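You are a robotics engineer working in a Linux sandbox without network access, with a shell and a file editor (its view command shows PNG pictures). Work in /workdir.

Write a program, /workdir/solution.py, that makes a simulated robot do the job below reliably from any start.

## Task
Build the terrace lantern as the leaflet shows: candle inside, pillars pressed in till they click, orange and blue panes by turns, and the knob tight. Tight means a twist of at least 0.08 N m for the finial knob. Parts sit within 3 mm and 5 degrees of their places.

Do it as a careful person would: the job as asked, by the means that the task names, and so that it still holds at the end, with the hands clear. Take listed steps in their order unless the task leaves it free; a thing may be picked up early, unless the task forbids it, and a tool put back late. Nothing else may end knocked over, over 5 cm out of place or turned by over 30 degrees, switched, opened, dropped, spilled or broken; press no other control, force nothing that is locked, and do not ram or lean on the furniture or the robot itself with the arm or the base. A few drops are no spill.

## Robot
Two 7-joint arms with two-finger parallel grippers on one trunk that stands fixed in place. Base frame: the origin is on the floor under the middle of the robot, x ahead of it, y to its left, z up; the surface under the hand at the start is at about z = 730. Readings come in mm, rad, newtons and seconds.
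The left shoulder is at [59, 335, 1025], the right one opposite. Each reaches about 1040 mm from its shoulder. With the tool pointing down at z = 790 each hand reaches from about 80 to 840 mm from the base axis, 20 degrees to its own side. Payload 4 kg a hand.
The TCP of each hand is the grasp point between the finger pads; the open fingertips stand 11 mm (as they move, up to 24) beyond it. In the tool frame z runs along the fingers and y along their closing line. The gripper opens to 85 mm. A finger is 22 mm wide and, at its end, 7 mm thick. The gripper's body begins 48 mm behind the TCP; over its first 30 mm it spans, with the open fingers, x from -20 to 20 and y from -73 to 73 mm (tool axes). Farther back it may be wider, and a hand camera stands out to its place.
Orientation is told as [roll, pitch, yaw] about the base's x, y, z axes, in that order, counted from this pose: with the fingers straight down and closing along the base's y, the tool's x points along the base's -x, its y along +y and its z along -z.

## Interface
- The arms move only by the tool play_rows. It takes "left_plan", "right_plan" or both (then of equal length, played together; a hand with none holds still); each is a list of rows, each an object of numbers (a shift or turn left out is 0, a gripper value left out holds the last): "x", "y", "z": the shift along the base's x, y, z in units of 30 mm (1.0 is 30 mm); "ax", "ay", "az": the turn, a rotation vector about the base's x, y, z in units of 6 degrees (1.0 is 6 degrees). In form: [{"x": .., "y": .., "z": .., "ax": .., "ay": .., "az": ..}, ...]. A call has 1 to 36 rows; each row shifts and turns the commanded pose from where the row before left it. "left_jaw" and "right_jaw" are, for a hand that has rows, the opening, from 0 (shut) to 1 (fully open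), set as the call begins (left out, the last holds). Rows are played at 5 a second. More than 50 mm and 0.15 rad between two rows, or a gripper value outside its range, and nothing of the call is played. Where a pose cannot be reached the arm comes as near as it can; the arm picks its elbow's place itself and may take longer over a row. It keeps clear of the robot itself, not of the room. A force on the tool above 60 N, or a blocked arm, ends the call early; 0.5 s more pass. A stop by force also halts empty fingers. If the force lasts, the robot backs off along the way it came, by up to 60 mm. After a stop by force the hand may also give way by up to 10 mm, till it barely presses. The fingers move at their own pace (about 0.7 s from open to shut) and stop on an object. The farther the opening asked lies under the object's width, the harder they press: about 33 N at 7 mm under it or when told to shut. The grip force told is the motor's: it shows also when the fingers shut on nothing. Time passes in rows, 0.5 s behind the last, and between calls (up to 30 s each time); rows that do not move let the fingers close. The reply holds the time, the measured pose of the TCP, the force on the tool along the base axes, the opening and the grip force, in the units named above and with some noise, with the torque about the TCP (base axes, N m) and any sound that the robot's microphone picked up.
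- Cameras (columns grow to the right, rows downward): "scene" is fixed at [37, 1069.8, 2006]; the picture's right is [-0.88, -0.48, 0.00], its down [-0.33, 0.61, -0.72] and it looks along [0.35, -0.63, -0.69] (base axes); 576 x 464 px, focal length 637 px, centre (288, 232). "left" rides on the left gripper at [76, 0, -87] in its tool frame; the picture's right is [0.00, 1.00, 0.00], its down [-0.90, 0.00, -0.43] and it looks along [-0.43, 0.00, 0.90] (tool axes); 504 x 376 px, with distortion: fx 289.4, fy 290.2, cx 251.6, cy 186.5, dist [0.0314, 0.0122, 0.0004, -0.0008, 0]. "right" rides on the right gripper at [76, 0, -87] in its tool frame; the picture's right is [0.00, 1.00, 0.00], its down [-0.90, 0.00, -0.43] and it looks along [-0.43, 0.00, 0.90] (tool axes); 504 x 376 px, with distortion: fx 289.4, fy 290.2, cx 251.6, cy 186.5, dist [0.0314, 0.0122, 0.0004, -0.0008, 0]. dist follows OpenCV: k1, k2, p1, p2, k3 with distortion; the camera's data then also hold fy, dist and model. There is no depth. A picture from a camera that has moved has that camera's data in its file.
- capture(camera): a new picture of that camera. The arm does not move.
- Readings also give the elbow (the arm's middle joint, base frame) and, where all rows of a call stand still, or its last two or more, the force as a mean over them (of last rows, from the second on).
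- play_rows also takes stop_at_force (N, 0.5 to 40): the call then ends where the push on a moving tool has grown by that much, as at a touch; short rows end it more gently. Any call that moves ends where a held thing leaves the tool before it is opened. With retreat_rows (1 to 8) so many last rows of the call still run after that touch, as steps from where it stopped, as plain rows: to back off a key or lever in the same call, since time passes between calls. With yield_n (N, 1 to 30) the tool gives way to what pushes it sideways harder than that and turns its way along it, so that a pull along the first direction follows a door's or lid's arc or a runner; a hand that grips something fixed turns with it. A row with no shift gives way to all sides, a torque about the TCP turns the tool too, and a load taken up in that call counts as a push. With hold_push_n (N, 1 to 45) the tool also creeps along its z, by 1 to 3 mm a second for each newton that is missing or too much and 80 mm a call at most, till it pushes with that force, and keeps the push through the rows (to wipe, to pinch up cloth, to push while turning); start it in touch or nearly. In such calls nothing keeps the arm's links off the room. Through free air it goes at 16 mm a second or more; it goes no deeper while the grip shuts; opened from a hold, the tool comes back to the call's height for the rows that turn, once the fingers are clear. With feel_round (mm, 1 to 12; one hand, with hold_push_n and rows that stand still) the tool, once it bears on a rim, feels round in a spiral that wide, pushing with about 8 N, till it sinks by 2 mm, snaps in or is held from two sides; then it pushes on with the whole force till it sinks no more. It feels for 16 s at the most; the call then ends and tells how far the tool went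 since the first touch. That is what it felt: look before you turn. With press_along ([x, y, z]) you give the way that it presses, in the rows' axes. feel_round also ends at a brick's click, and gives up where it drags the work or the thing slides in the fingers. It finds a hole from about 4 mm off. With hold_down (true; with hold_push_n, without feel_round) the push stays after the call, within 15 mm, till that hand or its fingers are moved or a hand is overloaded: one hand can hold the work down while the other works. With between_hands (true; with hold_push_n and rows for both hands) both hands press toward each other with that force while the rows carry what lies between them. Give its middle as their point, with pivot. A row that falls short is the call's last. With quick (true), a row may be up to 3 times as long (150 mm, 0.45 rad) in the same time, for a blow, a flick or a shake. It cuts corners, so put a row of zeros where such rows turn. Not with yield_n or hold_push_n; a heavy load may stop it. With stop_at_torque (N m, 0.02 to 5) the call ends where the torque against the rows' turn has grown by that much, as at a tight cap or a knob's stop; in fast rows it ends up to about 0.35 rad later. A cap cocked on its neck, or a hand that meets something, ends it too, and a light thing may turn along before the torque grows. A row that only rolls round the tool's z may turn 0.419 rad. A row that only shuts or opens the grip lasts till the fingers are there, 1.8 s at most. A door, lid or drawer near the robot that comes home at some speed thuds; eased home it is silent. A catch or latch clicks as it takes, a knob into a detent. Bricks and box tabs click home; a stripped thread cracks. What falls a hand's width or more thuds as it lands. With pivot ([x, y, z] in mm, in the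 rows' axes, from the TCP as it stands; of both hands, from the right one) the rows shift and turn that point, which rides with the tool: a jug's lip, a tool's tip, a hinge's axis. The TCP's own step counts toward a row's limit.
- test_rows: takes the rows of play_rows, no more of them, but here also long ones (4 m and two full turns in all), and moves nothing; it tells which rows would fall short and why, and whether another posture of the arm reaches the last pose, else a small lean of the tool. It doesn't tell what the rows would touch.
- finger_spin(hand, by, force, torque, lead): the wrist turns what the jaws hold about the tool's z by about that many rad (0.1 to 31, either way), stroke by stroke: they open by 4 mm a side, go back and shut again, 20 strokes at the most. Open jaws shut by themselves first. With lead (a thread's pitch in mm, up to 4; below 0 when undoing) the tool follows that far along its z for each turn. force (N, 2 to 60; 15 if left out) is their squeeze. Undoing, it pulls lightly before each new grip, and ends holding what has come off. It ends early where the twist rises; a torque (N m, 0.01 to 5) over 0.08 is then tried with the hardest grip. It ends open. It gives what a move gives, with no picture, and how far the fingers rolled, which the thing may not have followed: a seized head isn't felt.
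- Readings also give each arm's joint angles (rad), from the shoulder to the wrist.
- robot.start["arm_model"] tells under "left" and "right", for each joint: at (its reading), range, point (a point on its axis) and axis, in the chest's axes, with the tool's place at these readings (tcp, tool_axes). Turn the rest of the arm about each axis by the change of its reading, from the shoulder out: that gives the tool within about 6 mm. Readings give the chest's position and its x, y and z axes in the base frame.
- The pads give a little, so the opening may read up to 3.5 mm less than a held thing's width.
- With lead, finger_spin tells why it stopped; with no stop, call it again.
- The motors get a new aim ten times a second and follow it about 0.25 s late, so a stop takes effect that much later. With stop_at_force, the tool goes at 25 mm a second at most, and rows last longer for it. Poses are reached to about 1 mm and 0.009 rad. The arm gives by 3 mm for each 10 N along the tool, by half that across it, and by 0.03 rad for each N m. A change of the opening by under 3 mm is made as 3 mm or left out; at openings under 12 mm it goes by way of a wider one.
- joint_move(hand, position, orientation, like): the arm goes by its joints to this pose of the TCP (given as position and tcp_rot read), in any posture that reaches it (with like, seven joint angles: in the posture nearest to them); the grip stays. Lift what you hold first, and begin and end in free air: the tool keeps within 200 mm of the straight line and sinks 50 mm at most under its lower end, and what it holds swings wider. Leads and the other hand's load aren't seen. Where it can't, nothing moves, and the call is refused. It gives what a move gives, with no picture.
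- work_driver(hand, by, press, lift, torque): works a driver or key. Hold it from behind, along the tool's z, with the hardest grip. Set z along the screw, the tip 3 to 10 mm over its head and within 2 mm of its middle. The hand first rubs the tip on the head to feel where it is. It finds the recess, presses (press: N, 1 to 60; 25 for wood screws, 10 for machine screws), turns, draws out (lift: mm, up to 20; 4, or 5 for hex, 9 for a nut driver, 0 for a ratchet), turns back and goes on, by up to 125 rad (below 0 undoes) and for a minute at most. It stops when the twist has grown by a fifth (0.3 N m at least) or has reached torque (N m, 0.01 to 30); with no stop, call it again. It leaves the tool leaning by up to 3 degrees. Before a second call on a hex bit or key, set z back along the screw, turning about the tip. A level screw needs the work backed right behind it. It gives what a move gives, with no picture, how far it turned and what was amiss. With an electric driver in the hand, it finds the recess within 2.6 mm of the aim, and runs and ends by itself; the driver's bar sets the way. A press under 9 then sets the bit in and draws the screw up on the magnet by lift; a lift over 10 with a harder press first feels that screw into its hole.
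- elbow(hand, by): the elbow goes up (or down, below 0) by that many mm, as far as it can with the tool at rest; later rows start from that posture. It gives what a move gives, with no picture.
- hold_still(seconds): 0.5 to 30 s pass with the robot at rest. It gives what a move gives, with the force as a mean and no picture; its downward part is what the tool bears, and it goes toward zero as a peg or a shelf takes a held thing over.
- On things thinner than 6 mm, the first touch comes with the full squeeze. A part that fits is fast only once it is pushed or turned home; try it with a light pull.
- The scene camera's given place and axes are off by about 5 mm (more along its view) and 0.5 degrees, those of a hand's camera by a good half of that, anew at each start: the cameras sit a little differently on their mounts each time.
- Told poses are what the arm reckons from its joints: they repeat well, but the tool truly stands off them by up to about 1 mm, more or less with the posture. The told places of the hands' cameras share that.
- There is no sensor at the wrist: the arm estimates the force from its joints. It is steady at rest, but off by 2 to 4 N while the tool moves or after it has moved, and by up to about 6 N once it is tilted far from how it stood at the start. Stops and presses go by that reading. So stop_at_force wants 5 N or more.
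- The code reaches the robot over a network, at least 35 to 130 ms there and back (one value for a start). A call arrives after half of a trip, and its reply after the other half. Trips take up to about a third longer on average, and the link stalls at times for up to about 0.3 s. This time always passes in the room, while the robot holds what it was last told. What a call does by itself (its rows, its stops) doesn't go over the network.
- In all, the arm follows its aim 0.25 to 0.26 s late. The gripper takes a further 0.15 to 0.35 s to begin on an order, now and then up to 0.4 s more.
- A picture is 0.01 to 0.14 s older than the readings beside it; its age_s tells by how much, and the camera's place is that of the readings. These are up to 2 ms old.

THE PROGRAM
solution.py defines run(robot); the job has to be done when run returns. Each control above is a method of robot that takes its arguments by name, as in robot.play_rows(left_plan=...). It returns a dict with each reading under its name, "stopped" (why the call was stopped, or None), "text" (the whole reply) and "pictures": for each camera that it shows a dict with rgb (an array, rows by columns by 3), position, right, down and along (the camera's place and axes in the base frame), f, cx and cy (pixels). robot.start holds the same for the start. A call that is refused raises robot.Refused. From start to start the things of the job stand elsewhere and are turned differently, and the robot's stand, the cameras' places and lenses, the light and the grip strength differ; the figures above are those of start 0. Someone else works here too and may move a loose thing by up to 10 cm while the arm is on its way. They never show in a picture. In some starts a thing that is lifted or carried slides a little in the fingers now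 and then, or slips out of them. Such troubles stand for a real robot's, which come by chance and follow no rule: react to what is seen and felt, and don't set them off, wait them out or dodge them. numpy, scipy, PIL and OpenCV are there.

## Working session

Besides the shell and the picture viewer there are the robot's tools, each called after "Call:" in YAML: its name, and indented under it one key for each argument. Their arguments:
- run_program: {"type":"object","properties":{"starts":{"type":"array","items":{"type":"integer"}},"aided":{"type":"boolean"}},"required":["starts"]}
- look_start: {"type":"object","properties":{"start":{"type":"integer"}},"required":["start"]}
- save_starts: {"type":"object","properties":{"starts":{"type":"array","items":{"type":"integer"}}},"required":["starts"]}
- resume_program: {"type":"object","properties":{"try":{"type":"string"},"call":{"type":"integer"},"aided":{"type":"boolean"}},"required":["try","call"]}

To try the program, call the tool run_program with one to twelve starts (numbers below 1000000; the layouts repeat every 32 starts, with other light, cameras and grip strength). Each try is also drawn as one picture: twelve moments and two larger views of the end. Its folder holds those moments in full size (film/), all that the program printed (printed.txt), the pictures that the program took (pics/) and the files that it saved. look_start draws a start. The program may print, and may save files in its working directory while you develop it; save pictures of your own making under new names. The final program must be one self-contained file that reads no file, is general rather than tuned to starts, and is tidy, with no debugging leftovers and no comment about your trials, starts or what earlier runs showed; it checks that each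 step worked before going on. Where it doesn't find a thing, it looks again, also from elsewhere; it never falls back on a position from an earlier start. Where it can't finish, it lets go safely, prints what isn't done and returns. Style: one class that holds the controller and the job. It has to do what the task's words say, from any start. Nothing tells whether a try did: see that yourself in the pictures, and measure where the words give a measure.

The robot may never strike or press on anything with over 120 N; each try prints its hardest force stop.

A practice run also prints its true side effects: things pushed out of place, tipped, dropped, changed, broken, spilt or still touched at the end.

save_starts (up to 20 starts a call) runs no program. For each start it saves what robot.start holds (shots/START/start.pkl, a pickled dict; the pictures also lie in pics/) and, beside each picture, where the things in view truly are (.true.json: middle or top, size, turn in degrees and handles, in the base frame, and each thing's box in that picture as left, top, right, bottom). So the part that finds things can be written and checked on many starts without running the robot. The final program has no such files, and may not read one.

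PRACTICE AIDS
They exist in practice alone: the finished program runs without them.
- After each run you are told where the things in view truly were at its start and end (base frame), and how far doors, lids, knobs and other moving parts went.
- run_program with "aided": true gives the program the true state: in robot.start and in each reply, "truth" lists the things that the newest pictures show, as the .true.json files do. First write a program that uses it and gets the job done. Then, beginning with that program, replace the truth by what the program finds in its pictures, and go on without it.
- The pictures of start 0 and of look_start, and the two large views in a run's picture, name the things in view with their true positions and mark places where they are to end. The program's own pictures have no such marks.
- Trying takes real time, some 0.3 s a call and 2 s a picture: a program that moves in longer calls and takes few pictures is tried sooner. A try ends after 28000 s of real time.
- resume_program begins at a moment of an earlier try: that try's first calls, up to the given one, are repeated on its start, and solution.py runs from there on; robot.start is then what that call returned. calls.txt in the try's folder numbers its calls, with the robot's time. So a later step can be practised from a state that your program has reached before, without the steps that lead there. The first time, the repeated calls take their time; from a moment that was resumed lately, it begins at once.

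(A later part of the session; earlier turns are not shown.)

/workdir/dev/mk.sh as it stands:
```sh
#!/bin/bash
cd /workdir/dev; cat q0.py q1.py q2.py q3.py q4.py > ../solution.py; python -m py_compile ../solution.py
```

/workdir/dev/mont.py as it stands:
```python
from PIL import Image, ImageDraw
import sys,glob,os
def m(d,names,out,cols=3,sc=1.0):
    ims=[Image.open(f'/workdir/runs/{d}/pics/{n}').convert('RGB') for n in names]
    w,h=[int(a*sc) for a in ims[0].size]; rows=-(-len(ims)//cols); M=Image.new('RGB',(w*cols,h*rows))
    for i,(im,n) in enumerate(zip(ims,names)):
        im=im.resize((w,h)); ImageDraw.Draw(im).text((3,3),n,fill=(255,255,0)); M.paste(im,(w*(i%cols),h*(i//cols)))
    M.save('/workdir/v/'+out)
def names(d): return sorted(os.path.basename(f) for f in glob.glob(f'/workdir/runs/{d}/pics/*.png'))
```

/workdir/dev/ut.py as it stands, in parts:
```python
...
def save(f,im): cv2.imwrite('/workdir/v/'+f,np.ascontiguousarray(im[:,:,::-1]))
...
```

View /workdir/v/a.png

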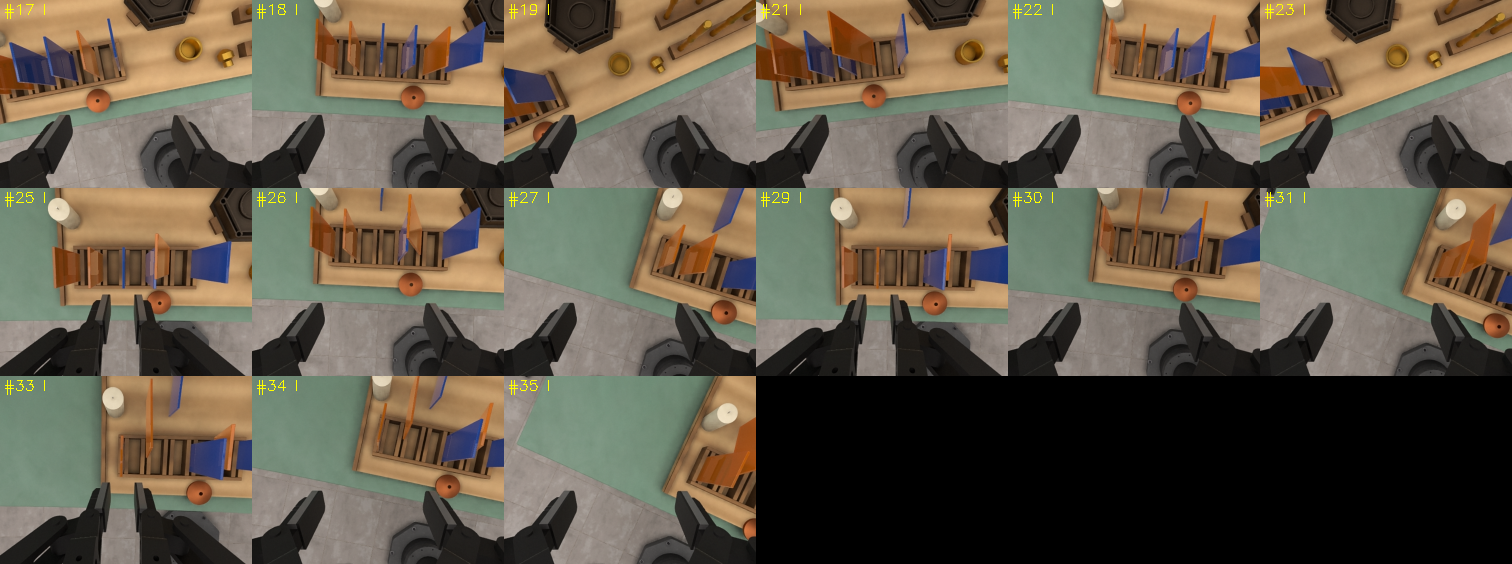

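```bash
cd /workdir && python3 - <<'EOF'
import glob,re,os,numpy as np,collections
S=collections.defaultdict(list)
for d in sorted(glob.glob('runs/0[2-4][0-9]_start*')):
    r=int(os.path.basename(d)[:3])
    if r<27 or r in(32,33,37,41,43) or not os.path.exists(d+'/log.txt'): continue
    for l in open(d+'/log.txt'):
        m=re.match(r'\d+ (TROUBLE )?~?(\w+) [lr]\S+ #\d+ d\[[^]]*\] s([\d.]+)',l)
        if m: S[m[2]].append((float(m[3]),os.path.basename(d)[:3]+'/'+os.path.basename(d)[9:],'T' if m[1] else ''))
for k,v in S.items(): print(k,len(v),' '.join('%.2f:%s%s'%x for x in sorted(v)[:12 if k=='blue' else 5]))
EOF
```

```text
cup 84 0.69:029/223T 0.79:034/274 0.80:029/218 0.80:042/346 0.82:034/269
cand 70 0.72:031/257 0.72:042/346 0.73:031/256 0.73:034/274 0.73:035/275
knob 111 0.64:029/218 0.68:042/346 0.71:035/282 0.84:031/258 0.87:042/354T
pill 413 0.63:035/283 0.63:038/321 0.64:027/184 0.64:042/352 0.65:029/220
oran 171 0.79:031/257 0.80:031/258 0.82:029/219 0.83:035/275 0.86:031/256
blue 200 0.56:035/282 0.58:035/282 0.64:031/260 0.66:042/347T 0.66:042/347T 0.68:042/347T 0.68:042/347T 0.68:042/347T 0.69:042/347T 0.70:029/221 0.70:042/347T 0.71:031/267
roof 65 0.79:042/354 0.83:031/258 0.84:042/354T 0.88:042/355 0.92:031/259
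cowl 97 1.00:027/181 1.00:027/182 1.00:027/182 1.00:027/184 1.00:027/184
oranE 37 0.63:035/284 0.76:031/262T 0.79:034/272 0.80:034/270 0.86:030/223
```

```bash
cd /workdir && dev/mk.sh && diff dev/old/solution_039.py solution.py; awk 'length>120' solution.py | wc -l; grep -n -E "open\(|pickle|truth|print\(|import " solution.py; (python -m pyflakes solution.py 2>&1 || true) | head; grep -c "^class " solution.py; cp solution.py dev/old/solution_044.py
```

```text
23a24
> NECK_DOWN = 70                          # the tilt of a knob that lies with its neck on the board
135,136c136,137
<     "pillar": [Grip(9.6, 22 + 0.7 * skew, height, 4, 0, (skew, -skew, 180 + skew, 180 - skew), feel=4, play=3 + (height > 0))
<                for height, skew in product((-8, -22, -34, 14, 38), (0, 25, 50))],
---
>     "pillar": [Grip(9.6, 22 + 0.7 * skew, height, 4, 0, (skew, -skew, 180 + skew, 180 - skew), feel=4,
>                     play=3 + (height > 0)) for height, skew in product((-8, -22, -34, 14, 38), (0, 25, 50))],
901c902,905
<         seen = self.ranked(self.fit(guess, views, (8, 5, 3, 2.5)) for guess in guesses)
---
>         fits = [self.fit(guess, views, (8, 5, 3, 2.5)) for guess in guesses]
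>         if part.kind == "knob" and fits[0].score < 0.9:
>             fits += [self.fit(altered(part, tilt=tilt), views, (8, 5, 3, 2.5)) for tilt in (90, NECK_DOWN)]
>         seen = self.ranked(fits)
1028c1032,1034
<             slide = self.slide(plan, 6)
---
>             if not -18 < self.in_hand(plan, 1, 20)[1] < 10:
>                 raise Trouble("the knob sits askew in the fingers")
>             slide = self.in_hand(plan, 6)[0]
1049c1055
<             bottom += np.clip(-self.slide(plan)[2], 0, 40)
---
>             bottom += np.clip(-self.in_hand(plan)[0][2], 0, 40)
1054,1059c1060,1067
<     def slide(self, plan, sideways=0.6):
<         """Sees how far the held part has slid in the fingers."""
<         place, axes = self.pose()
<         part = altered(plan.goal, place=place + axes @ plan.held - plan.grip.height * UP,
<                        pieces=plan.grip.shown or plan.goal.pieces, slack=np.array([sideways, sideways, 12, 0, 0]))
<         return self.fit(part, [self.see()], (22, 12, 6, 3, 2.5)).place - part.place
---
>     def in_hand(self, plan, sideways=0.6, tipping=0):
>         """Sees how far the held part has slid in the fingers, and how far it has tipped."""
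>         (place, axes), goal = self.pose(), plan.goal
>         part = altered(goal, place=place + axes @ plan.held - plan.grip.height * UP,
>                        yaw=plan.last[0] if tipping else goal.yaw, pieces=plan.grip.shown or goal.pieces,
>                        slack=np.array([sideways, sideways, 12, 0, tipping]))
>         seen = self.fit(part, [self.see()], (22, 12, 6, 3, 2.5))
>         return seen.place - part.place, seen.tilt
0
5:from collections import namedtuple
6:from contextlib import suppress
7:from itertools import islice, permutations, product
8:from types import SimpleNamespace
10:import cv2
11:import numpy as np
12:from scipy.ndimage import gaussian_filter1d, map_coordinates
13:from scipy.optimize import least_squares
14:from scipy.spatial import ConvexHull, cKDTree
15:from scipy.spatial.transform import Rotation
1300:            print(f"Not done: {', '.join(left)} ({reason}).")
python3.13: No module named pyflakes
4
```

Call:
run_program:
  starts: [356,357,358,359,360,361,362,363,364,365,366,367]

```text
start 356: the program ran to its end; ended at 880 s after 546 calls; force stops 0; side effects: none; picture: runs/044_start356/film.png
truly, at the start (base frame, mm): candle cup middle [520.0, 31.0, 756.0], turned 83.0 degrees; candle middle [699.0, 215.0, 770.0], turned -90.0 degrees; orange glass pane middle [589.0, 230.0, 797.0], turned 0.0 degrees; blue glass pane middle [589.0, 154.0, 797.0], turned 0.0 degrees; orange glass pane middle [589.0, 192.0, 797.0], turned 0.0 degrees; blue glass pane middle [589.0, 116.0, 797.0], turned 0.0 degrees; orange glass pane middle [589.0, 78.0, 797.0], turned 0.0 degrees; blue glass pane middle [589.0, 40.0, 797.0], turned 0.0 degrees; lantern roof middle [734.0, -275.0, 786.0], turned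 -90.0 degrees; copper cowl middle [510.0, -161.0, 745.0], turned 51.0 degrees; lantern pillar middle [564.0, -195.0, 799.0], turned -90.0 degrees; lantern pillar middle [564.0, -255.0, 799.0], turned -90.0 degrees; lantern pillar middle [564.0, -315.0, 799.0], turned -90.0 degrees; lantern pillar middle [624.0, -195.0, 799.0], turned -90.0 degrees; lantern pillar middle [624.0, -255.0, 799.0], turned -90.0 degrees; lantern pillar middle [624.0, -315.0, 799.0], turned -90.0 degrees
truly, at the end (base frame, mm): candle cup middle [694.0, -61.0, 760.0], turned 82.0 degrees; candle middle [694.0, -61.0, 778.0], turned -107.0 degrees; orange glass pane middle [667.0, -103.0, 801.0], turned -32.0 degrees; blue glass pane middle [644.0, -58.0, 801.0], turned 88.0 degrees; orange glass pane middle [670.0, -16.0, 801.0], turned 28.0 degrees; blue glass pane middle [718.0, -105.0, 801.0], turned 28.0 degrees; orange glass pane middle [744.0, -62.0, 801.0], turned 88.0 degrees; blue glass pane middle [720.0, -17.0, 801.0], turned -32.0 degrees; lantern roof middle [694.0, -61.0, 888.0], turned -91.0 degrees; copper cowl middle [694.0, -60.0, 916.0], turned 73.0 degrees; lantern pillar middle [643.0, -88.0, 804.0], turned -92.0 degrees; lantern pillar middle [645.0, -30.0, 804.0], turned -107.0 degrees; lantern pillar middle [696.0, -2.0, 804.0], turned -92.0 degrees; lantern pillar middle [743.0, -91.0, 804.0], turned -92.0 degrees; lantern pillar middle [745.0, -33.0, 804.0], turned -92.0 degrees; lantern pillar middle [692.0, -118.0, 804.0], turned -91.0 degrees

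start 357: the program ran to its end; ended at 933 s after 590 calls; force stops 0; side effects: none; picture: runs/044_start357/film.png
truly, at the start (base frame, mm): candle cup middle [509.0, 269.0, 750.0], turned -168.0 degrees; candle middle [699.0, 315.0, 770.0], turned -90.0 degrees; orange glass pane middle [589.0, 330.0, 797.0], turned 0.0 degrees; blue glass pane middle [589.0, 254.0, 797.0], turned 0.0 degrees; orange glass pane middle [589.0, 292.0, 797.0], turned 0.0 degrees; blue glass pane middle [589.0, 216.0, 797.0], turned 0.0 degrees; orange glass pane middle [589.0, 178.0, 797.0], turned 0.0 degrees; blue glass pane middle [589.0, 140.0, 797.0], turned 0.0 degrees; lantern roof middle [750.0, -206.0, 786.0], turned -71.0 degrees; copper cowl middle [510.0, 123.0, 745.0], turned 143.0 degrees; lantern pillar middle [564.0, -95.0, 799.0], turned -90.0 degrees; lantern pillar middle [564.0, -155.0, 799.0], turned -90.0 degrees; lantern pillar middle [564.0, -215.0, 799.0], turned -90.0 degrees; lantern pillar middle [624.0, -95.0, 799.0], turned -90.0 degrees; lantern pillar middle [624.0, -155.0, 799.0], turned -90.0 degrees; lantern pillar middle [624.0, -215.0, 799.0], turned -90.0 degrees
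truly, at the end (base frame, mm): blue glass pane middle [644.0, 41.0, 801.0], turned -91.0 degrees; lantern roof middle [694.0, 40.0, 888.0], turned -33.0 degrees; copper cowl middle [695.0, 39.0, 916.0], turned 175.0 degrees; finial knob middle [694.0, 40.0, 936.0], turned 70.0 degrees

start 358: the program ran to its end; ended at 182 s after 116 calls; force stops 0; side effects: lantern cowl on the floor; picture: runs/044_start358/film.png
truly, at the start (base frame, mm): candle cup middle [521.0, 159.0, 756.0], turned -148.0 degrees; candle middle [699.0, 265.0, 770.0], turned -90.0 degrees; orange glass pane middle [589.0, 280.0, 797.0], turned 0.0 degrees; blue glass pane middle [589.0, 204.0, 797.0], turned 0.0 degrees; orange glass pane middle [589.0, 242.0, 797.0], turned 0.0 degrees; blue glass pane middle [589.0, 166.0, 797.0], turned 0.0 degrees; orange glass pane middle [589.0, 128.0, 797.0], turned 0.0 degrees; blue glass pane middle [589.0, 90.0, 797.0], turned 0.0 degrees; lantern roof middle [768.0, -244.0, 786.0], turned -176.0 degrees; copper cowl middle [802.0, -57.0, 749.0], turned 25.0 degrees; lantern pillar middle [564.0, -145.0, 799.0], turned -90.0 degrees; lantern pillar middle [564.0, -205.0, 799.0], turned -90.0 degrees; lantern pillar middle [564.0, -265.0, 799.0], turned -90.0 degrees; lantern pillar middle [624.0, -145.0, 799.0], turned -90.0 degrees; lantern pillar middle [624.0, -205.0, 799.0], turned -90.0 degrees; lantern pillar middle [624.0, -265.0, 799.0], turned -90.0 degrees
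truly, at the end (base frame, mm): candle cup middle [694.0, -11.0, 760.0], turned -134.0 degrees; candle middle [693.0, -10.0, 778.0], turned -109.0 degrees; orange glass pane middle [589.0, 280.0, 797.0], turned 0.0 degrees; blue glass pane middle [589.0, 204.0, 797.0], turned 0.0 degrees; orange glass pane middle [589.0, 242.0, 797.0], turned 0.0 degrees; blue glass pane middle [589.0, 166.0, 797.0], turned 0.0 degrees; blue glass pane middle [589.0, 90.0, 797.0], turned 0.0 degrees; lantern pillar middle [564.0, -205.0, 799.0], turned -90.0 degrees; lantern pillar middle [564.0, -265.0, 799.0], turned -90.0 degrees; finial knob middle [526.0, -79.0, 757.0], turned 73.0 degrees
Not done: pillar, pillar, pillar, pillar, pillar, pillar, orange pane, orange pane, orange pane, blue pane, blue pane, blue pane, roof, cowl, knob, tightening the knob (the cowl is not to be seen).

start 359: the program ran to its end; ended at 1027 s after 632 calls; force stops 0; side effects: none; picture: runs/044_start359/film.png
truly, at the start (base frame, mm): candle cup middle [593.0, 66.0, 756.0], turned 105.0 degrees; candle middle [749.0, 315.0, 770.0], turned -90.0 degrees; orange glass pane middle [639.0, 330.0, 797.0], turned 0.0 degrees; blue glass pane middle [639.0, 254.0, 797.0], turned 0.0 degrees; orange glass pane middle [639.0, 292.0, 797.0], turned 0.0 degrees; blue glass pane middle [639.0, 216.0, 797.0], turned 0.0 degrees; orange glass pane middle [639.0, 178.0, 797.0], turned 0.0 degrees; blue glass pane middle [639.0, 140.0, 797.0], turned 0.0 degrees; lantern roof middle [768.0, -181.0, 786.0], turned -77.0 degrees; copper cowl middle [565.0, 151.0, 748.0], turned -94.0 degrees; lantern pillar middle [614.0, -95.0, 799.0], turned -90.0 degrees; lantern pillar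 middle [614.0, -155.0, 799.0], turned -90.0 degrees; lantern pillar middle [614.0, -215.0, 799.0], turned -90.0 degrees; lantern pillar middle [674.0, -95.0, 799.0], turned -90.0 degrees; lantern pillar middle [674.0, -155.0, 799.0], turned -90.0 degrees; lantern pillar middle [674.0, -215.0, 799.0], turned -90.0 degrees
truly, at the end (base frame, mm): orange glass pane middle [720.0, 84.0, 801.0], turned 28.0 degrees; blue glass pane middle [770.0, 84.0, 801.0], turned -32.0 degrees; lantern roof middle [744.0, 40.0, 888.0], turned -93.0 degrees; copper cowl middle [744.0, 41.0, 916.0], turned -116.0 degrees; lantern pillar middle [745.0, 98.0, 804.0], turned -77.0 degrees; lantern pillar middle [795.0, 68.0, 804.0], turned -77.0 degrees; lantern pillar middle [694.0, 71.0, 804.0], turned -77.0 degrees; finial knob middle [744.0, 40.0, 936.0], turned 20.0 degrees

start 360: the program ran to its end; ended at 892 s after 558 calls; force stops 0; side effects: none; picture: runs/044_start360/film.png
truly, at the start (base frame, mm): candle cup middle [571.0, 251.0, 756.0], turned -35.0 degrees; candle middle [826.0, 395.0, 770.0], turned -69.0 degrees; orange glass pane middle [639.0, 380.0, 797.0], turned 0.0 degrees; blue glass pane middle [639.0, 304.0, 797.0], turned 0.0 degrees; orange glass pane middle [639.0, 342.0, 797.0], turned 0.0 degrees; blue glass pane middle [639.0, 266.0, 797.0], turned 0.0 degrees; orange glass pane middle [639.0, 228.0, 797.0], turned 0.0 degrees; blue glass pane middle [639.0, 190.0, 797.0], turned 0.0 degrees; lantern roof middle [795.0, -127.0, 786.0], turned 2.0 degrees; copper cowl middle [749.0, 215.0, 749.0], turned -90.0 degrees; lantern pillar middle [614.0, -45.0, 799.0], turned -90.0 degrees; lantern pillar middle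 [614.0, -105.0, 799.0], turned -90.0 degrees; lantern pillar middle [614.0, -165.0, 799.0], turned -90.0 degrees; lantern pillar middle [674.0, -45.0, 799.0], turned -90.0 degrees; lantern pillar middle [674.0, -105.0, 799.0], turned -90.0 degrees; lantern pillar middle [674.0, -165.0, 799.0], turned -90.0 degrees
truly, at the end (base frame, mm): orange glass pane middle [720.0, 133.0, 801.0], turned 28.0 degrees; blue glass pane middle [694.0, 91.0, 801.0], turned -92.0 degrees; blue glass pane middle [771.0, 132.0, 801.0], turned -32.0 degrees; lantern roof middle [744.0, 90.0, 888.0], turned 27.0 degrees; copper cowl middle [744.0, 89.0, 916.0], turned -94.0 degrees; lantern pillar middle [695.0, 120.0, 804.0], turned -75.0 degrees; lantern pillar middle [795.0, 117.0, 804.0], turned -63.0 degrees; lantern pillar middle [746.0, 148.0, 804.0], turned -61.0 degrees; lantern pillar middle [693.0, 62.0, 804.0], turned -77.0 degrees; finial knob middle [744.0, 90.0, 936.0], turned 97.0 degrees

start 361: the program ran to its end; ended at 944 s after 599 calls; force stops 0; side effects: none; picture: runs/044_start361/film.png
truly, at the start (base frame, mm): candle cup middle [749.0, 240.0, 756.0], turned -90.0 degrees; candle middle [749.0, 315.0, 770.0], turned -90.0 degrees; orange glass pane middle [639.0, 330.0, 797.0], turned 0.0 degrees; blue glass pane middle [639.0, 254.0, 797.0], turned 0.0 degrees; orange glass pane middle [639.0, 292.0, 797.0], turned 0.0 degrees; blue glass pane middle [639.0, 216.0, 797.0], turned 0.0 degrees; orange glass pane middle [639.0, 178.0, 797.0], turned 0.0 degrees; blue glass pane middle [639.0, 140.0, 797.0], turned 0.0 degrees; lantern roof middle [784.0, -175.0, 786.0], turned -90.0 degrees; copper cowl middle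 [749.0, 165.0, 749.0], turned -90.0 degrees; lantern pillar middle [614.0, -95.0, 799.0], turned -90.0 degrees; lantern pillar middle [614.0, -155.0, 799.0], turned -90.0 degrees; lantern pillar middle [614.0, -215.0, 799.0], turned -90.0 degrees; lantern pillar middle [674.0, -95.0, 799.0], turned -90.0 degrees; lantern pillar middle [674.0, -155.0, 799.0], turned -90.0 degrees; lantern pillar middle [674.0, -215.0, 799.0], turned -90.0 degrees
truly, at the end (base frame, mm): lantern roof middle [743.0, 40.0, 888.0], turned -92.0 degrees; copper cowl middle [743.0, 40.0, 916.0], turned -94.0 degrees; finial knob middle [743.0, 40.0, 936.0], turned 140.0 degrees

start 362: the program ran to its end; ended at 944 s after 577 calls; force stops 0; side effects: none; picture: runs/044_start362/film.png
truly, at the start (base frame, mm): candle cup middle [544.0, 91.0, 756.0], turned -164.0 degrees; candle middle [699.0, 365.0, 770.0], turned -90.0 degrees; orange glass pane middle [589.0, 380.0, 797.0], turned 0.0 degrees; blue glass pane middle [589.0, 304.0, 797.0], turned 0.0 degrees; orange glass pane middle [589.0, 342.0, 797.0], turned 0.0 degrees; blue glass pane middle [589.0, 266.0, 797.0], turned 0.0 degrees; orange glass pane middle [589.0, 228.0, 797.0], turned 0.0 degrees; blue glass pane middle [589.0, 190.0, 797.0], turned 0.0 degrees; lantern roof middle [747.0, -162.0, 786.0], turned 39.0 degrees; copper cowl middle [699.0, 215.0, 749.0], turned -90.0 degrees; lantern pillar middle [564.0, -45.0, 799.0], turned -90.0 degrees; lantern pillar middle [564.0, -105.0, 799.0], turned -90.0 degrees; lantern pillar middle [564.0, -165.0, 799.0], turned -90.0 degrees; lantern pillar middle [624.0, -45.0, 799.0], turned -90.0 degrees; lantern pillar middle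 [624.0, -105.0, 799.0], turned -90.0 degrees; lantern pillar middle [624.0, -165.0, 799.0], turned -90.0 degrees
truly, at the end (base frame, mm): blue glass pane middle [643.0, 89.0, 801.0], turned -90.0 degrees; orange glass pane middle [669.0, 133.0, 801.0], turned 30.0 degrees; lantern roof middle [694.0, 88.0, 888.0], turned 30.0 degrees; copper cowl middle [694.0, 88.0, 916.0], turned -64.0 degrees; lantern pillar middle [643.0, 61.0, 804.0], turned -75.0 degrees; lantern pillar middle [694.0, 147.0, 804.0], turned -60.0 degrees; lantern pillar middle [644.0, 119.0, 804.0], turned -75.0 degrees; finial knob middle [694.0, 88.0, 936.0], turned 25.0 degrees

start 363: the program ran to its end; ended at 968 s after 614 calls; force stops 0; side effects: none; picture: runs/044_start363/film.png
truly, at the start (base frame, mm): candle cup middle [699.0, 190.0, 756.0], turned -90.0 degrees; candle middle [699.0, 265.0, 770.0], turned -90.0 degrees; orange glass pane middle [589.0, 280.0, 797.0], turned 0.0 degrees; blue glass pane middle [589.0, 204.0, 797.0], turned 0.0 degrees; orange glass pane middle [589.0, 242.0, 797.0], turned 0.0 degrees; blue glass pane middle [589.0, 166.0, 797.0], turned 0.0 degrees; orange glass pane middle [589.0, 128.0, 797.0], turned 0.0 degrees; blue glass pane middle [589.0, 90.0, 797.0], turned 0.0 degrees; lantern roof middle [738.0, -264.0, 786.0], turned -113.0 degrees; copper cowl middle [806.0, -57.0, 749.0], turned 1.0 degrees; lantern pillar middle [564.0, -145.0, 799.0], turned -90.0 degrees; lantern pillar middle [564.0, -205.0, 799.0], turned -90.0 degrees; lantern pillar middle [564.0, -265.0, 799.0], turned -90.0 degrees; lantern pillar middle [624.0, -145.0, 799.0], turned -90.0 degrees; lantern pillar middle [624.0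, -205.0, 799.0], turned -90.0 degrees; lantern pillar middle [624.0, -265.0, 799.0], turned -90.0 degrees
truly, at the end (base frame, mm): orange glass pane middle [669.0, -53.0, 801.0], turned -31.0 degrees; blue glass pane middle [644.0, -9.0, 801.0], turned -91.0 degrees; orange glass pane middle [670.0, 34.0, 801.0], turned 29.0 degrees; blue glass pane middle [719.0, -54.0, 801.0], turned 29.0 degrees; blue glass pane middle [720.0, 33.0, 801.0], turned -31.0 degrees; lantern roof middle [694.0, -10.0, 888.0], turned -93.0 degrees; copper cowl middle [694.0, -10.0, 916.0], turned 2.0 degrees; lantern pillar middle [695.0, 48.0, 804.0], turned -76.0 degrees; lantern pillar middle [644.0, 20.0, 804.0], turned -75.0 degrees; lantern pillar middle [693.0, -68.0, 804.0], turned -91.0 degrees; lantern pillar middle [744.0, -40.0, 804.0], turned -91.0 degrees; lantern pillar middle [643.0, -38.0, 804.0], turned -91.0 degrees; finial knob middle [694.0, -10.0, 936.0], turned 86.0 degrees

start 364: the program ran to its end; ended at 922 s after 584 calls; force stops 0; side effects: none; picture: runs/044_start364/film.png
truly, at the start (base frame, mm): candle cup middle [749.0, 190.0, 756.0], turned -90.0 degrees; candle middle [749.0, 265.0, 770.0], turned -90.0 degrees; orange glass pane middle [639.0, 280.0, 797.0], turned 0.0 degrees; blue glass pane middle [639.0, 204.0, 797.0], turned 0.0 degrees; orange glass pane middle [639.0, 242.0, 797.0], turned 0.0 degrees; blue glass pane middle [639.0, 166.0, 797.0], turned 0.0 degrees; orange glass pane middle [639.0, 128.0, 797.0], turned 0.0 degrees; blue glass pane middle [639.0, 90.0, 797.0], turned 0.0 degrees; lantern roof middle [768.0, -244.0, 786.0], turned 2.0 degrees; copper cowl middle [591.0, 34.0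, 749.0], turned -129.0 degrees; lantern pillar middle [614.0, -145.0, 799.0], turned -90.0 degrees; lantern pillar middle [614.0, -205.0, 799.0], turned -90.0 degrees; lantern pillar middle [614.0, -265.0, 799.0], turned -90.0 degrees; lantern pillar middle [674.0, -145.0, 799.0], turned -90.0 degrees; lantern pillar middle [674.0, -205.0, 799.0], turned -90.0 degrees; lantern pillar middle [674.0, -265.0, 799.0], turned -90.0 degrees
truly, at the end (base frame, mm): candle cup middle [744.0, -10.0, 760.0], turned -77.0 degrees; candle middle [744.0, -10.0, 778.0], turned -108.0 degrees; orange glass pane middle [720.0, 34.0, 801.0], turned 28.0 degrees; blue glass pane middle [694.0, -9.0, 801.0], turned 88.0 degrees; orange glass pane middle [717.0, -53.0, 801.0], turned -32.0 degrees; blue glass pane middle [767.0, -55.0, 801.0], turned 28.0 degrees; orange glass pane middle [794.0, -12.0, 801.0], turned -92.0 degrees; blue glass pane middle [770.0, 32.0, 801.0], turned -32.0 degrees; lantern roof middle [744.0, -10.0, 888.0], turned 27.0 degrees; copper cowl middle [744.0, -10.0, 916.0], turned -133.0 degrees; lantern pillar middle [795.0, 17.0, 804.0], turned -91.0 degrees; lantern pillar middle [693.0, -38.0, 804.0], turned -92.0 degrees; lantern pillar middle [695.0, 20.0, 804.0], turned -92.0 degrees; lantern pillar middle [793.0, -41.0, 804.0], turned -92.0 degrees; lantern pillar middle [742.0, -68.0, 804.0], turned -91.0 degrees; lantern pillar middle [746.0, 48.0, 804.0], turned -81.0 degrees

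start 365: the program ran to its end; ended at 1024 s after 671 calls; force stops 0; side effects: none; picture: runs/044_start365/film.png
truly, at the start (base frame, mm): candle cup middle [559.0, 332.0, 751.0], turned 10.0 degrees; candle middle [749.0, 315.0, 770.0], turned -90.0 degrees; orange glass pane middle [639.0, 330.0, 797.0], turned 0.0 degrees; blue glass pane middle [639.0, 254.0, 797.0], turned 0.0 degrees; orange glass pane middle [639.0, 292.0, 797.0], turned 0.0 degrees; blue glass pane middle [639.0, 216.0, 797.0], turned 0.0 degrees; orange glass pane middle [639.0, 178.0, 797.0], turned 0.0 degrees; blue glass pane middle [639.0, 140.0, 797.0], turned 0.0 degrees; lantern roof middle [778.0, -214.0, 786.0], turned -157.0 degrees; copper cowl middle [749.0, 165.0, 749.0], turned -90.0 degrees; lantern pillar middle [614.0, -95.0, 799.0], turned -90.0 degrees; lantern pillar middle [614.0, -155.0, 799.0], turned -90.0 degrees; lantern pillar middle [614.0, -215.0, 799.0], turned -90.0 degrees; lantern pillar middle [674.0, -95.0, 799.0], turned -90.0 degrees; lantern pillar middle [674.0, -155.0, 799.0], turned -90.0 degrees; lantern pillar middle [674.0, -215.0, 799.0], turned -90.0 degrees
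truly, at the end (base frame, mm): orange glass pane middle [720.0, 84.0, 801.0], turned 28.0 degrees; blue glass pane middle [694.0, 42.0, 801.0], turned -92.0 degrees; lantern roof middle [744.0, 40.0, 888.0], turned -152.0 degrees; copper cowl middle [744.0, 40.0, 916.0], turned -90.0 degrees; finial knob middle [744.0, 40.0, 936.0], turned 22.0 degrees

start 366: the program ran to its end; ended at 1044 s after 652 calls; force stops 0; side effects: none; picture: runs/044_start366/film.png
truly, at the start (base frame, mm): candle cup middle [867.0, 53.0, 756.0], turned 88.0 degrees; candle middle [749.0, 365.0, 770.0], turned -90.0 degrees; orange glass pane middle [639.0, 380.0, 797.0], turned 0.0 degrees; blue glass pane middle [639.0, 304.0, 797.0], turned 0.0 degrees; orange glass pane middle [639.0, 342.0, 797.0], turned 0.0 degrees; blue glass pane middle [639.0, 266.0, 797.0], turned 0.0 degrees; orange glass pane middle [639.0, 228.0, 797.0], turned 0.0 degrees; blue glass pane middle [639.0, 190.0, 797.0], turned 0.0 degrees; lantern roof middle [773.0, -137.0, 786.0], turned 76.0 degrees; copper cowl middle [562.0, 271.0, 746.0], turned 120.0 degrees; lantern pillar middle [614.0, -45.0, 799.0], turned -90.0 degrees; lantern pillar middle [614.0, -105.0, 799.0], turned -90.0 degrees; lantern pillar middle [614.0, -165.0, 799.0], turned -90.0 degrees; lantern pillar middle [674.0, -45.0, 799.0], turned -90.0 degrees; lantern pillar middle [674.0, -105.0, 799.0], turned -90.0 degrees; lantern pillar middle [674.0, -165.0, 799.0], turned -90.0 degrees
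truly, at the end (base frame, mm): lantern roof middle [744.0, 90.0, 888.0], turned 87.0 degrees; copper cowl middle [744.0, 89.0, 916.0], turned -148.0 degrees; lantern pillar middle [795.0, 118.0, 804.0], turned -76.0 degrees; finial knob middle [744.0, 90.0, 936.0], turned 40.0 degrees

start 367: the program ran to its end; ended at 908 s after 579 calls; force stops 0; side effects: none; picture: runs/044_start367/film.png
truly, at the start (base frame, mm): candle cup middle [699.0, 290.0, 756.0], turned -90.0 degrees; candle middle [699.0, 365.0, 770.0], turned -90.0 degrees; orange glass pane middle [589.0, 380.0, 797.0], turned 0.0 degrees; blue glass pane middle [589.0, 304.0, 797.0], turned 0.0 degrees; orange glass pane middle [589.0, 342.0, 797.0], turned 0.0 degrees; blue glass pane middle [589.0, 266.0, 797.0], turned 0.0 degrees; orange glass pane middle [589.0, 228.0, 797.0], turned 0.0 degrees; blue glass pane middle [589.0, 190.0, 797.0], turned 0.0 degrees; lantern roof middle [744.0, -151.0, 786.0], turned -117.0 degrees; copper cowl middle [509.0, 236.0, 744.0], turned -158.0 degrees; lantern pillar middle [564.0, -45.0, 799.0], turned -90.0 degrees; lantern pillar middle [564.0, -105.0, 799.0], turned -90.0 degrees; lantern pillar middle [564.0, -165.0, 799.0], turned -90.0 degrees; lantern pillar middle [624.0, -45.0, 799.0], turned -90.0 degrees; lantern pillar middle [624.0, -105.0, 799.0], turned -90.0 degrees; lantern pillar middle [624.0, -165.0, 799.0], turned -90.0 degrees
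truly, at the end (base frame, mm): blue glass pane middle [644.0, 90.0, 801.0], turned -91.0 degrees; orange glass pane middle [669.0, 133.0, 801.0], turned 29.0 degrees; blue glass pane middle [721.0, 132.0, 801.0], turned -31.0 degrees; lantern roof middle [694.0, 89.0, 888.0], turned -91.0 degrees; copper cowl middle [694.0, 89.0, 916.0], turned -164.0 degrees; lantern pillar middle [643.0, 62.0, 804.0], turned -91.0 degrees; lantern pillar middle [695.0, 148.0, 804.0], turned -61.0 degrees; lantern pillar middle [745.0, 117.0, 804.0], turned -76.0 degrees; lantern pillar middle [644.0, 120.0, 804.0], turned -76.0 degrees; finial knob middle [694.0, 89.0, 936.0], turned 163.0 degrees
```

```bash
cd /workdir; python3 - <<'EOF'
import sys,glob; sys.path.insert(0,'dev')
from mont import *
n=names('044_start358'); print(n[18:]); m('044_start358', n[21:29], 'a.png', 4, 0.75)
ims=[]
for s in range(356,368):
    im=Image.open(f'runs/044_start{s}/film.png').convert('RGB'); im=im.crop((70,600,570,1000)).resize((400,320)); ImageDraw.Draw(im).text((3,3),str(s),fill=(255,0,0)); ims.append(im)
M=Image.new('RGB',(1600,960))
for i,im in enumerate(ims): M.paste(im,(400*(i%4),320*(i//4)))
M.save('v/b.png')
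EOF
sed -n 72,100p runs/044_start358/calls.txt | tr '\n' ';'
```

```text
['044_right.png', '048_right.png', '070_left.png', '090_left.png', '103_left.png', '106_left.png', '108_left.png', '110_left.png', '112_left.png', '116_right.png', '118_right.png', '122_left.png', '124_left.png', '126_left.png', '130_right.png', '132_right.png', '134_right.png', '137_right.png']
72 121.1 s play_rows;73 122.2 s play_rows;74 122.3 s capture;75 123.5 s play_rows;76 124.8 s play_rows;77 126.6 s play_rows;78 127.9 s play_rows;79 129.5 s play_rows;80 131.0 s play_rows;81 133.2 s play_rows;82 134.3 s play_rows;83 136.3 s play_rows;84 137.5 s play_rows;85 137.5 s capture;86 140.5 s play_rows;87 140.6 s capture;88 142.0 s play_rows;89 142.0 s capture;90 144.1 s play_rows;91 144.1 s capture;92 146.3 s play_rows;93 146.3 s capture;94 149.7 s play_rows;95 152.2 s play_rows;96 152.3 s capture;97 154.3 s play_rows;98 154.3 s capture;99 157.8 s play_rows;100 160.9 s play_rows;
```

View /workdir/v/a.png

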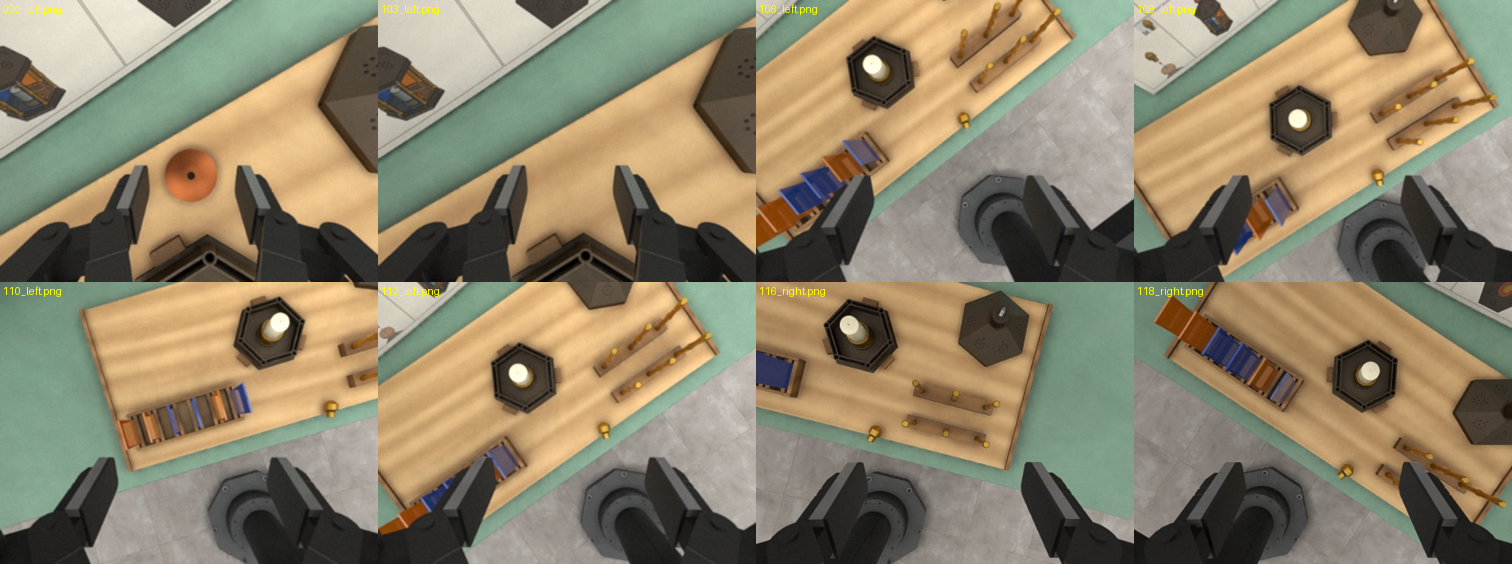

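View /workdir/v/b.png

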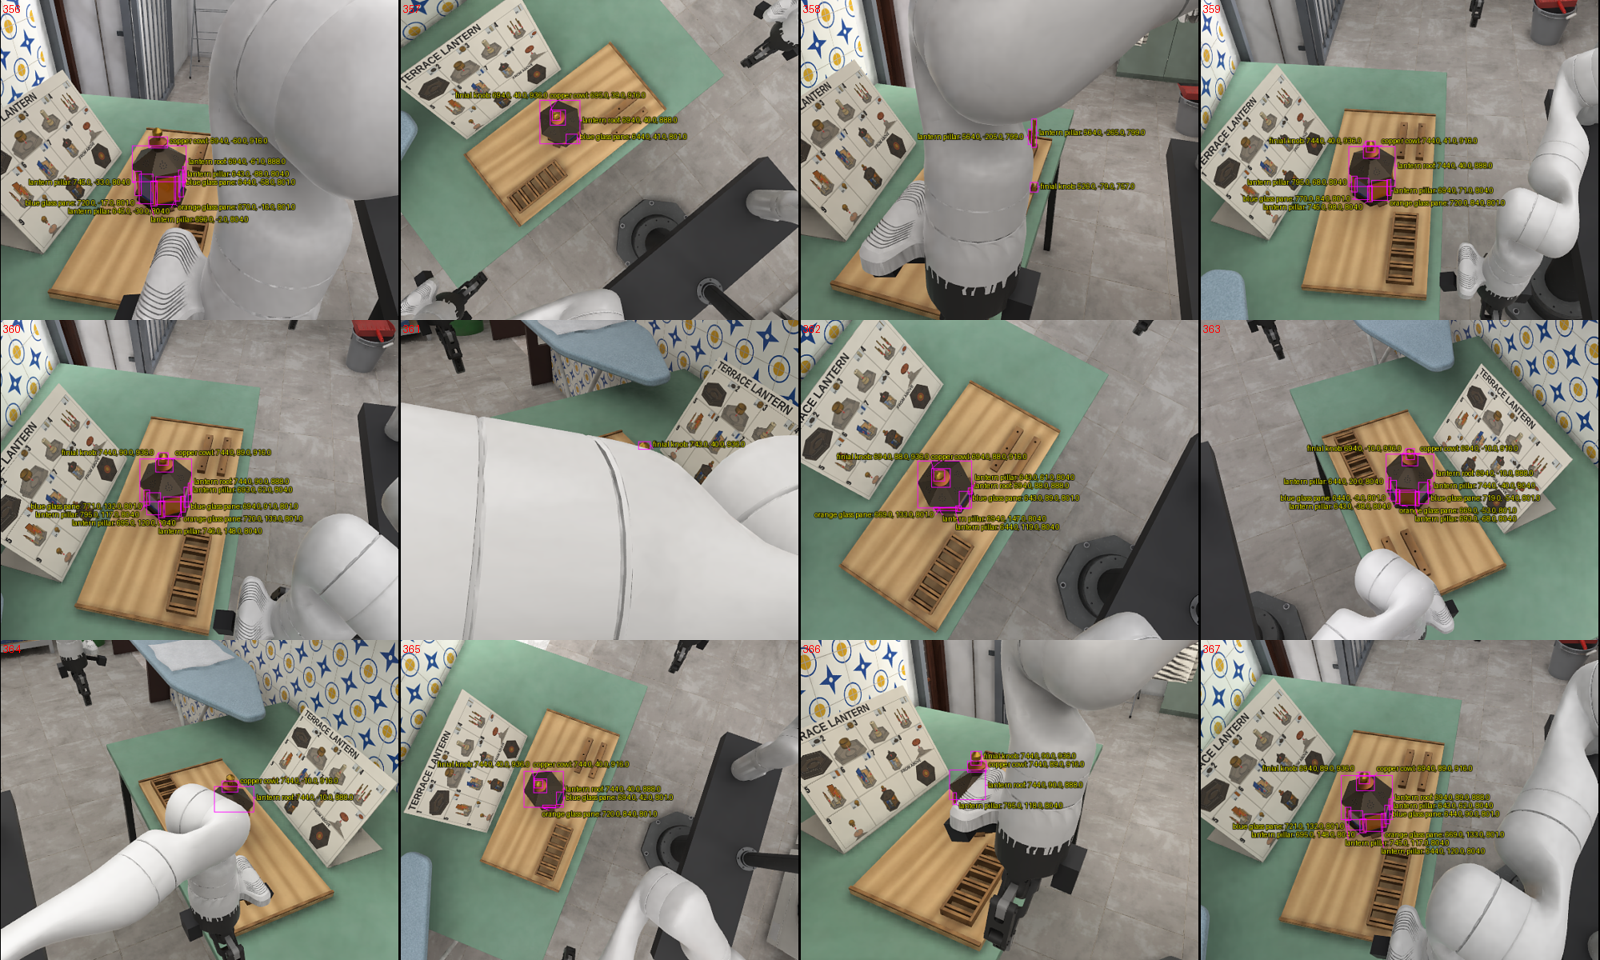

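```bash
cd /workdir; cmp solution.py dev/old/solution_044.py && echo same; wc -l solution.py; python3 -m py_compile solution.py && echo compiles; grep -nE "open\(|np\.load|imread|pickle|truth|print\(" solution.py; ls runs | grep ^044; cat dev/mont.py; for s in 357 361 365 366; do d=$(ls -d runs/044_*$s* | head -1); echo $d; ls $d; ls $d/pics | grep png | tail -30 | tr '\n' ' '; echo; cat $d/printed.txt | tail -3; done
```

```text
same
1305 solution.py
compiles
1300:            print(f"Not done: {', '.join(left)} ({reason}).")
044_start356
044_start357
044_start358
044_start359
044_start360
044_start361
044_start362
044_start363
044_start364
044_start365
044_start366
044_start367
from PIL import Image, ImageDraw
import sys,glob,os
def m(d,names,out,cols=3,sc=1.0):
    ims=[Image.open(f'/workdir/runs/{d}/pics/{n}').convert('RGB') for n in names]
    w,h=[int(a*sc) for a in ims[0].size]; rows=-(-len(ims)//cols); M=Image.new('RGB',(w*cols,h*rows))
    for i,(im,n) in enumerate(zip(ims,names)):
        im=im.resize((w,h)); ImageDraw.Draw(im).text((3,3),n,fill=(255,255,0)); M.paste(im,(w*(i%cols),h*(i//cols)))
    M.save('/workdir/v/'+out)
def names(d): return sorted(os.path.basename(f) for f in glob.glob(f'/workdir/runs/{d}/pics/*.png'))
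runs/044_start357
calls.txt
film
film.png
pics
printed.txt
solution.py
034_right.png 037_right.png 039_right.png 041_right.png 044_right.png 049_left.png 070_left.png 090_left.png 114_left.png 138_left.png 157_left.png 179_left.png 199_left.png 222_left.png 240_left.png 260_left.png 280_left.png 299_left.png 320_left.png 338_left.png 357_right.png 376_right.png 395_right.png 405_right.png 415_right.png 440_right.png 451_right.png 456_right.png 457_right.png 465_left.png 
runs/044_start361
calls.txt
film
film.png
pics
printed.txt
solution.py
045_right.png 048_right.png 050_right.png 053_right.png 058_left.png 078_left.png 095_left.png 118_left.png 138_left.png 158_left.png 180_left.png 200_right.png 218_left.png 233_left.png 243_left.png 245_left.png 265_left.png 284_left.png 300_left.png 308_left.png 322_left.png 337_left.png 357_right.png 380_left.png 388_left.png 401_right.png 411_right.png 416_right.png 417_right.png 426_left.png 
runs/044_start365
calls.txt
film
film.png
pics
printed.txt
solution.py
088_left.png 111_right.png 133_right.png 155_left.png 175_left.png 194_left.png 208_left.png 216_left.png 237_right.png 256_left.png 269_left.png 275_left.png 283_left.png 290_left.png 293_left.png 311_left.png 329_left.png 345_left.png 365_left.png 385_right.png 387_right.png 389_right.png 392_right.png 411_left.png 423_left.png 431_left.png 440_left.png 445_left.png 446_left.png 454_left.png 
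runs/044_start366
calls.txt
film
film.png
pics
printed.txt
solution.py
169_left.png 189_left.png 211_right.png 231_left.png 247_left.png 254_left.png 264_left.png 266_left.png 283_left.png 298_left.png 316_left.png 334_left.png 340_left.png 358_left.png 371_right.png 391_left.png 413_left.png 427_left.png 430_left.png 444_left.png 447_left.png 457_left.png 460_left.png 472_left.png 483_left.png 502_left.png 512_left.png 518_left.png 519_left.png 530_left.png 
```

```bash
cd /workdir; ls runs/044_start357/film; python3 - <<'E'
from PIL import Image, ImageDraw
import glob,os
rows=[]
for s in (357,361,365,366):
    d=f'runs/044_start{s}'
    ps=sorted(glob.glob(d+'/pics/*.png'))
    hand=[p for p in ps if 'scene' not in p]
    rows.append((s,hand))
    print(s,len(hand))
W,H=336,251
M=Image.new('RGB',(W*5,H*4))
for r,(s,hand) in enumerate(rows):
    pick=[hand[i] for i in (-9,-8,-7,-6,-1)]
    for c,p in enumerate(pick):
        im=Image.open(p).convert('RGB').resize((W,H))
        ImageDraw.Draw(im).text((3,3),f'{s} '+os.path.basename(p),fill=(255,255,0))
        M.paste(im,(c*W,r*H))
M.save('v/final_panes.png')
E
```

```text
00_0s.png
01_37s.png
02_79s.png
03_118s.png
04_167s.png
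05_234s.png
06_290s.png
07_398s.png
08_547s.png
09_729s.png
10_810s.png
11_933s.png
357 43
361 47
365 50
366 56
```

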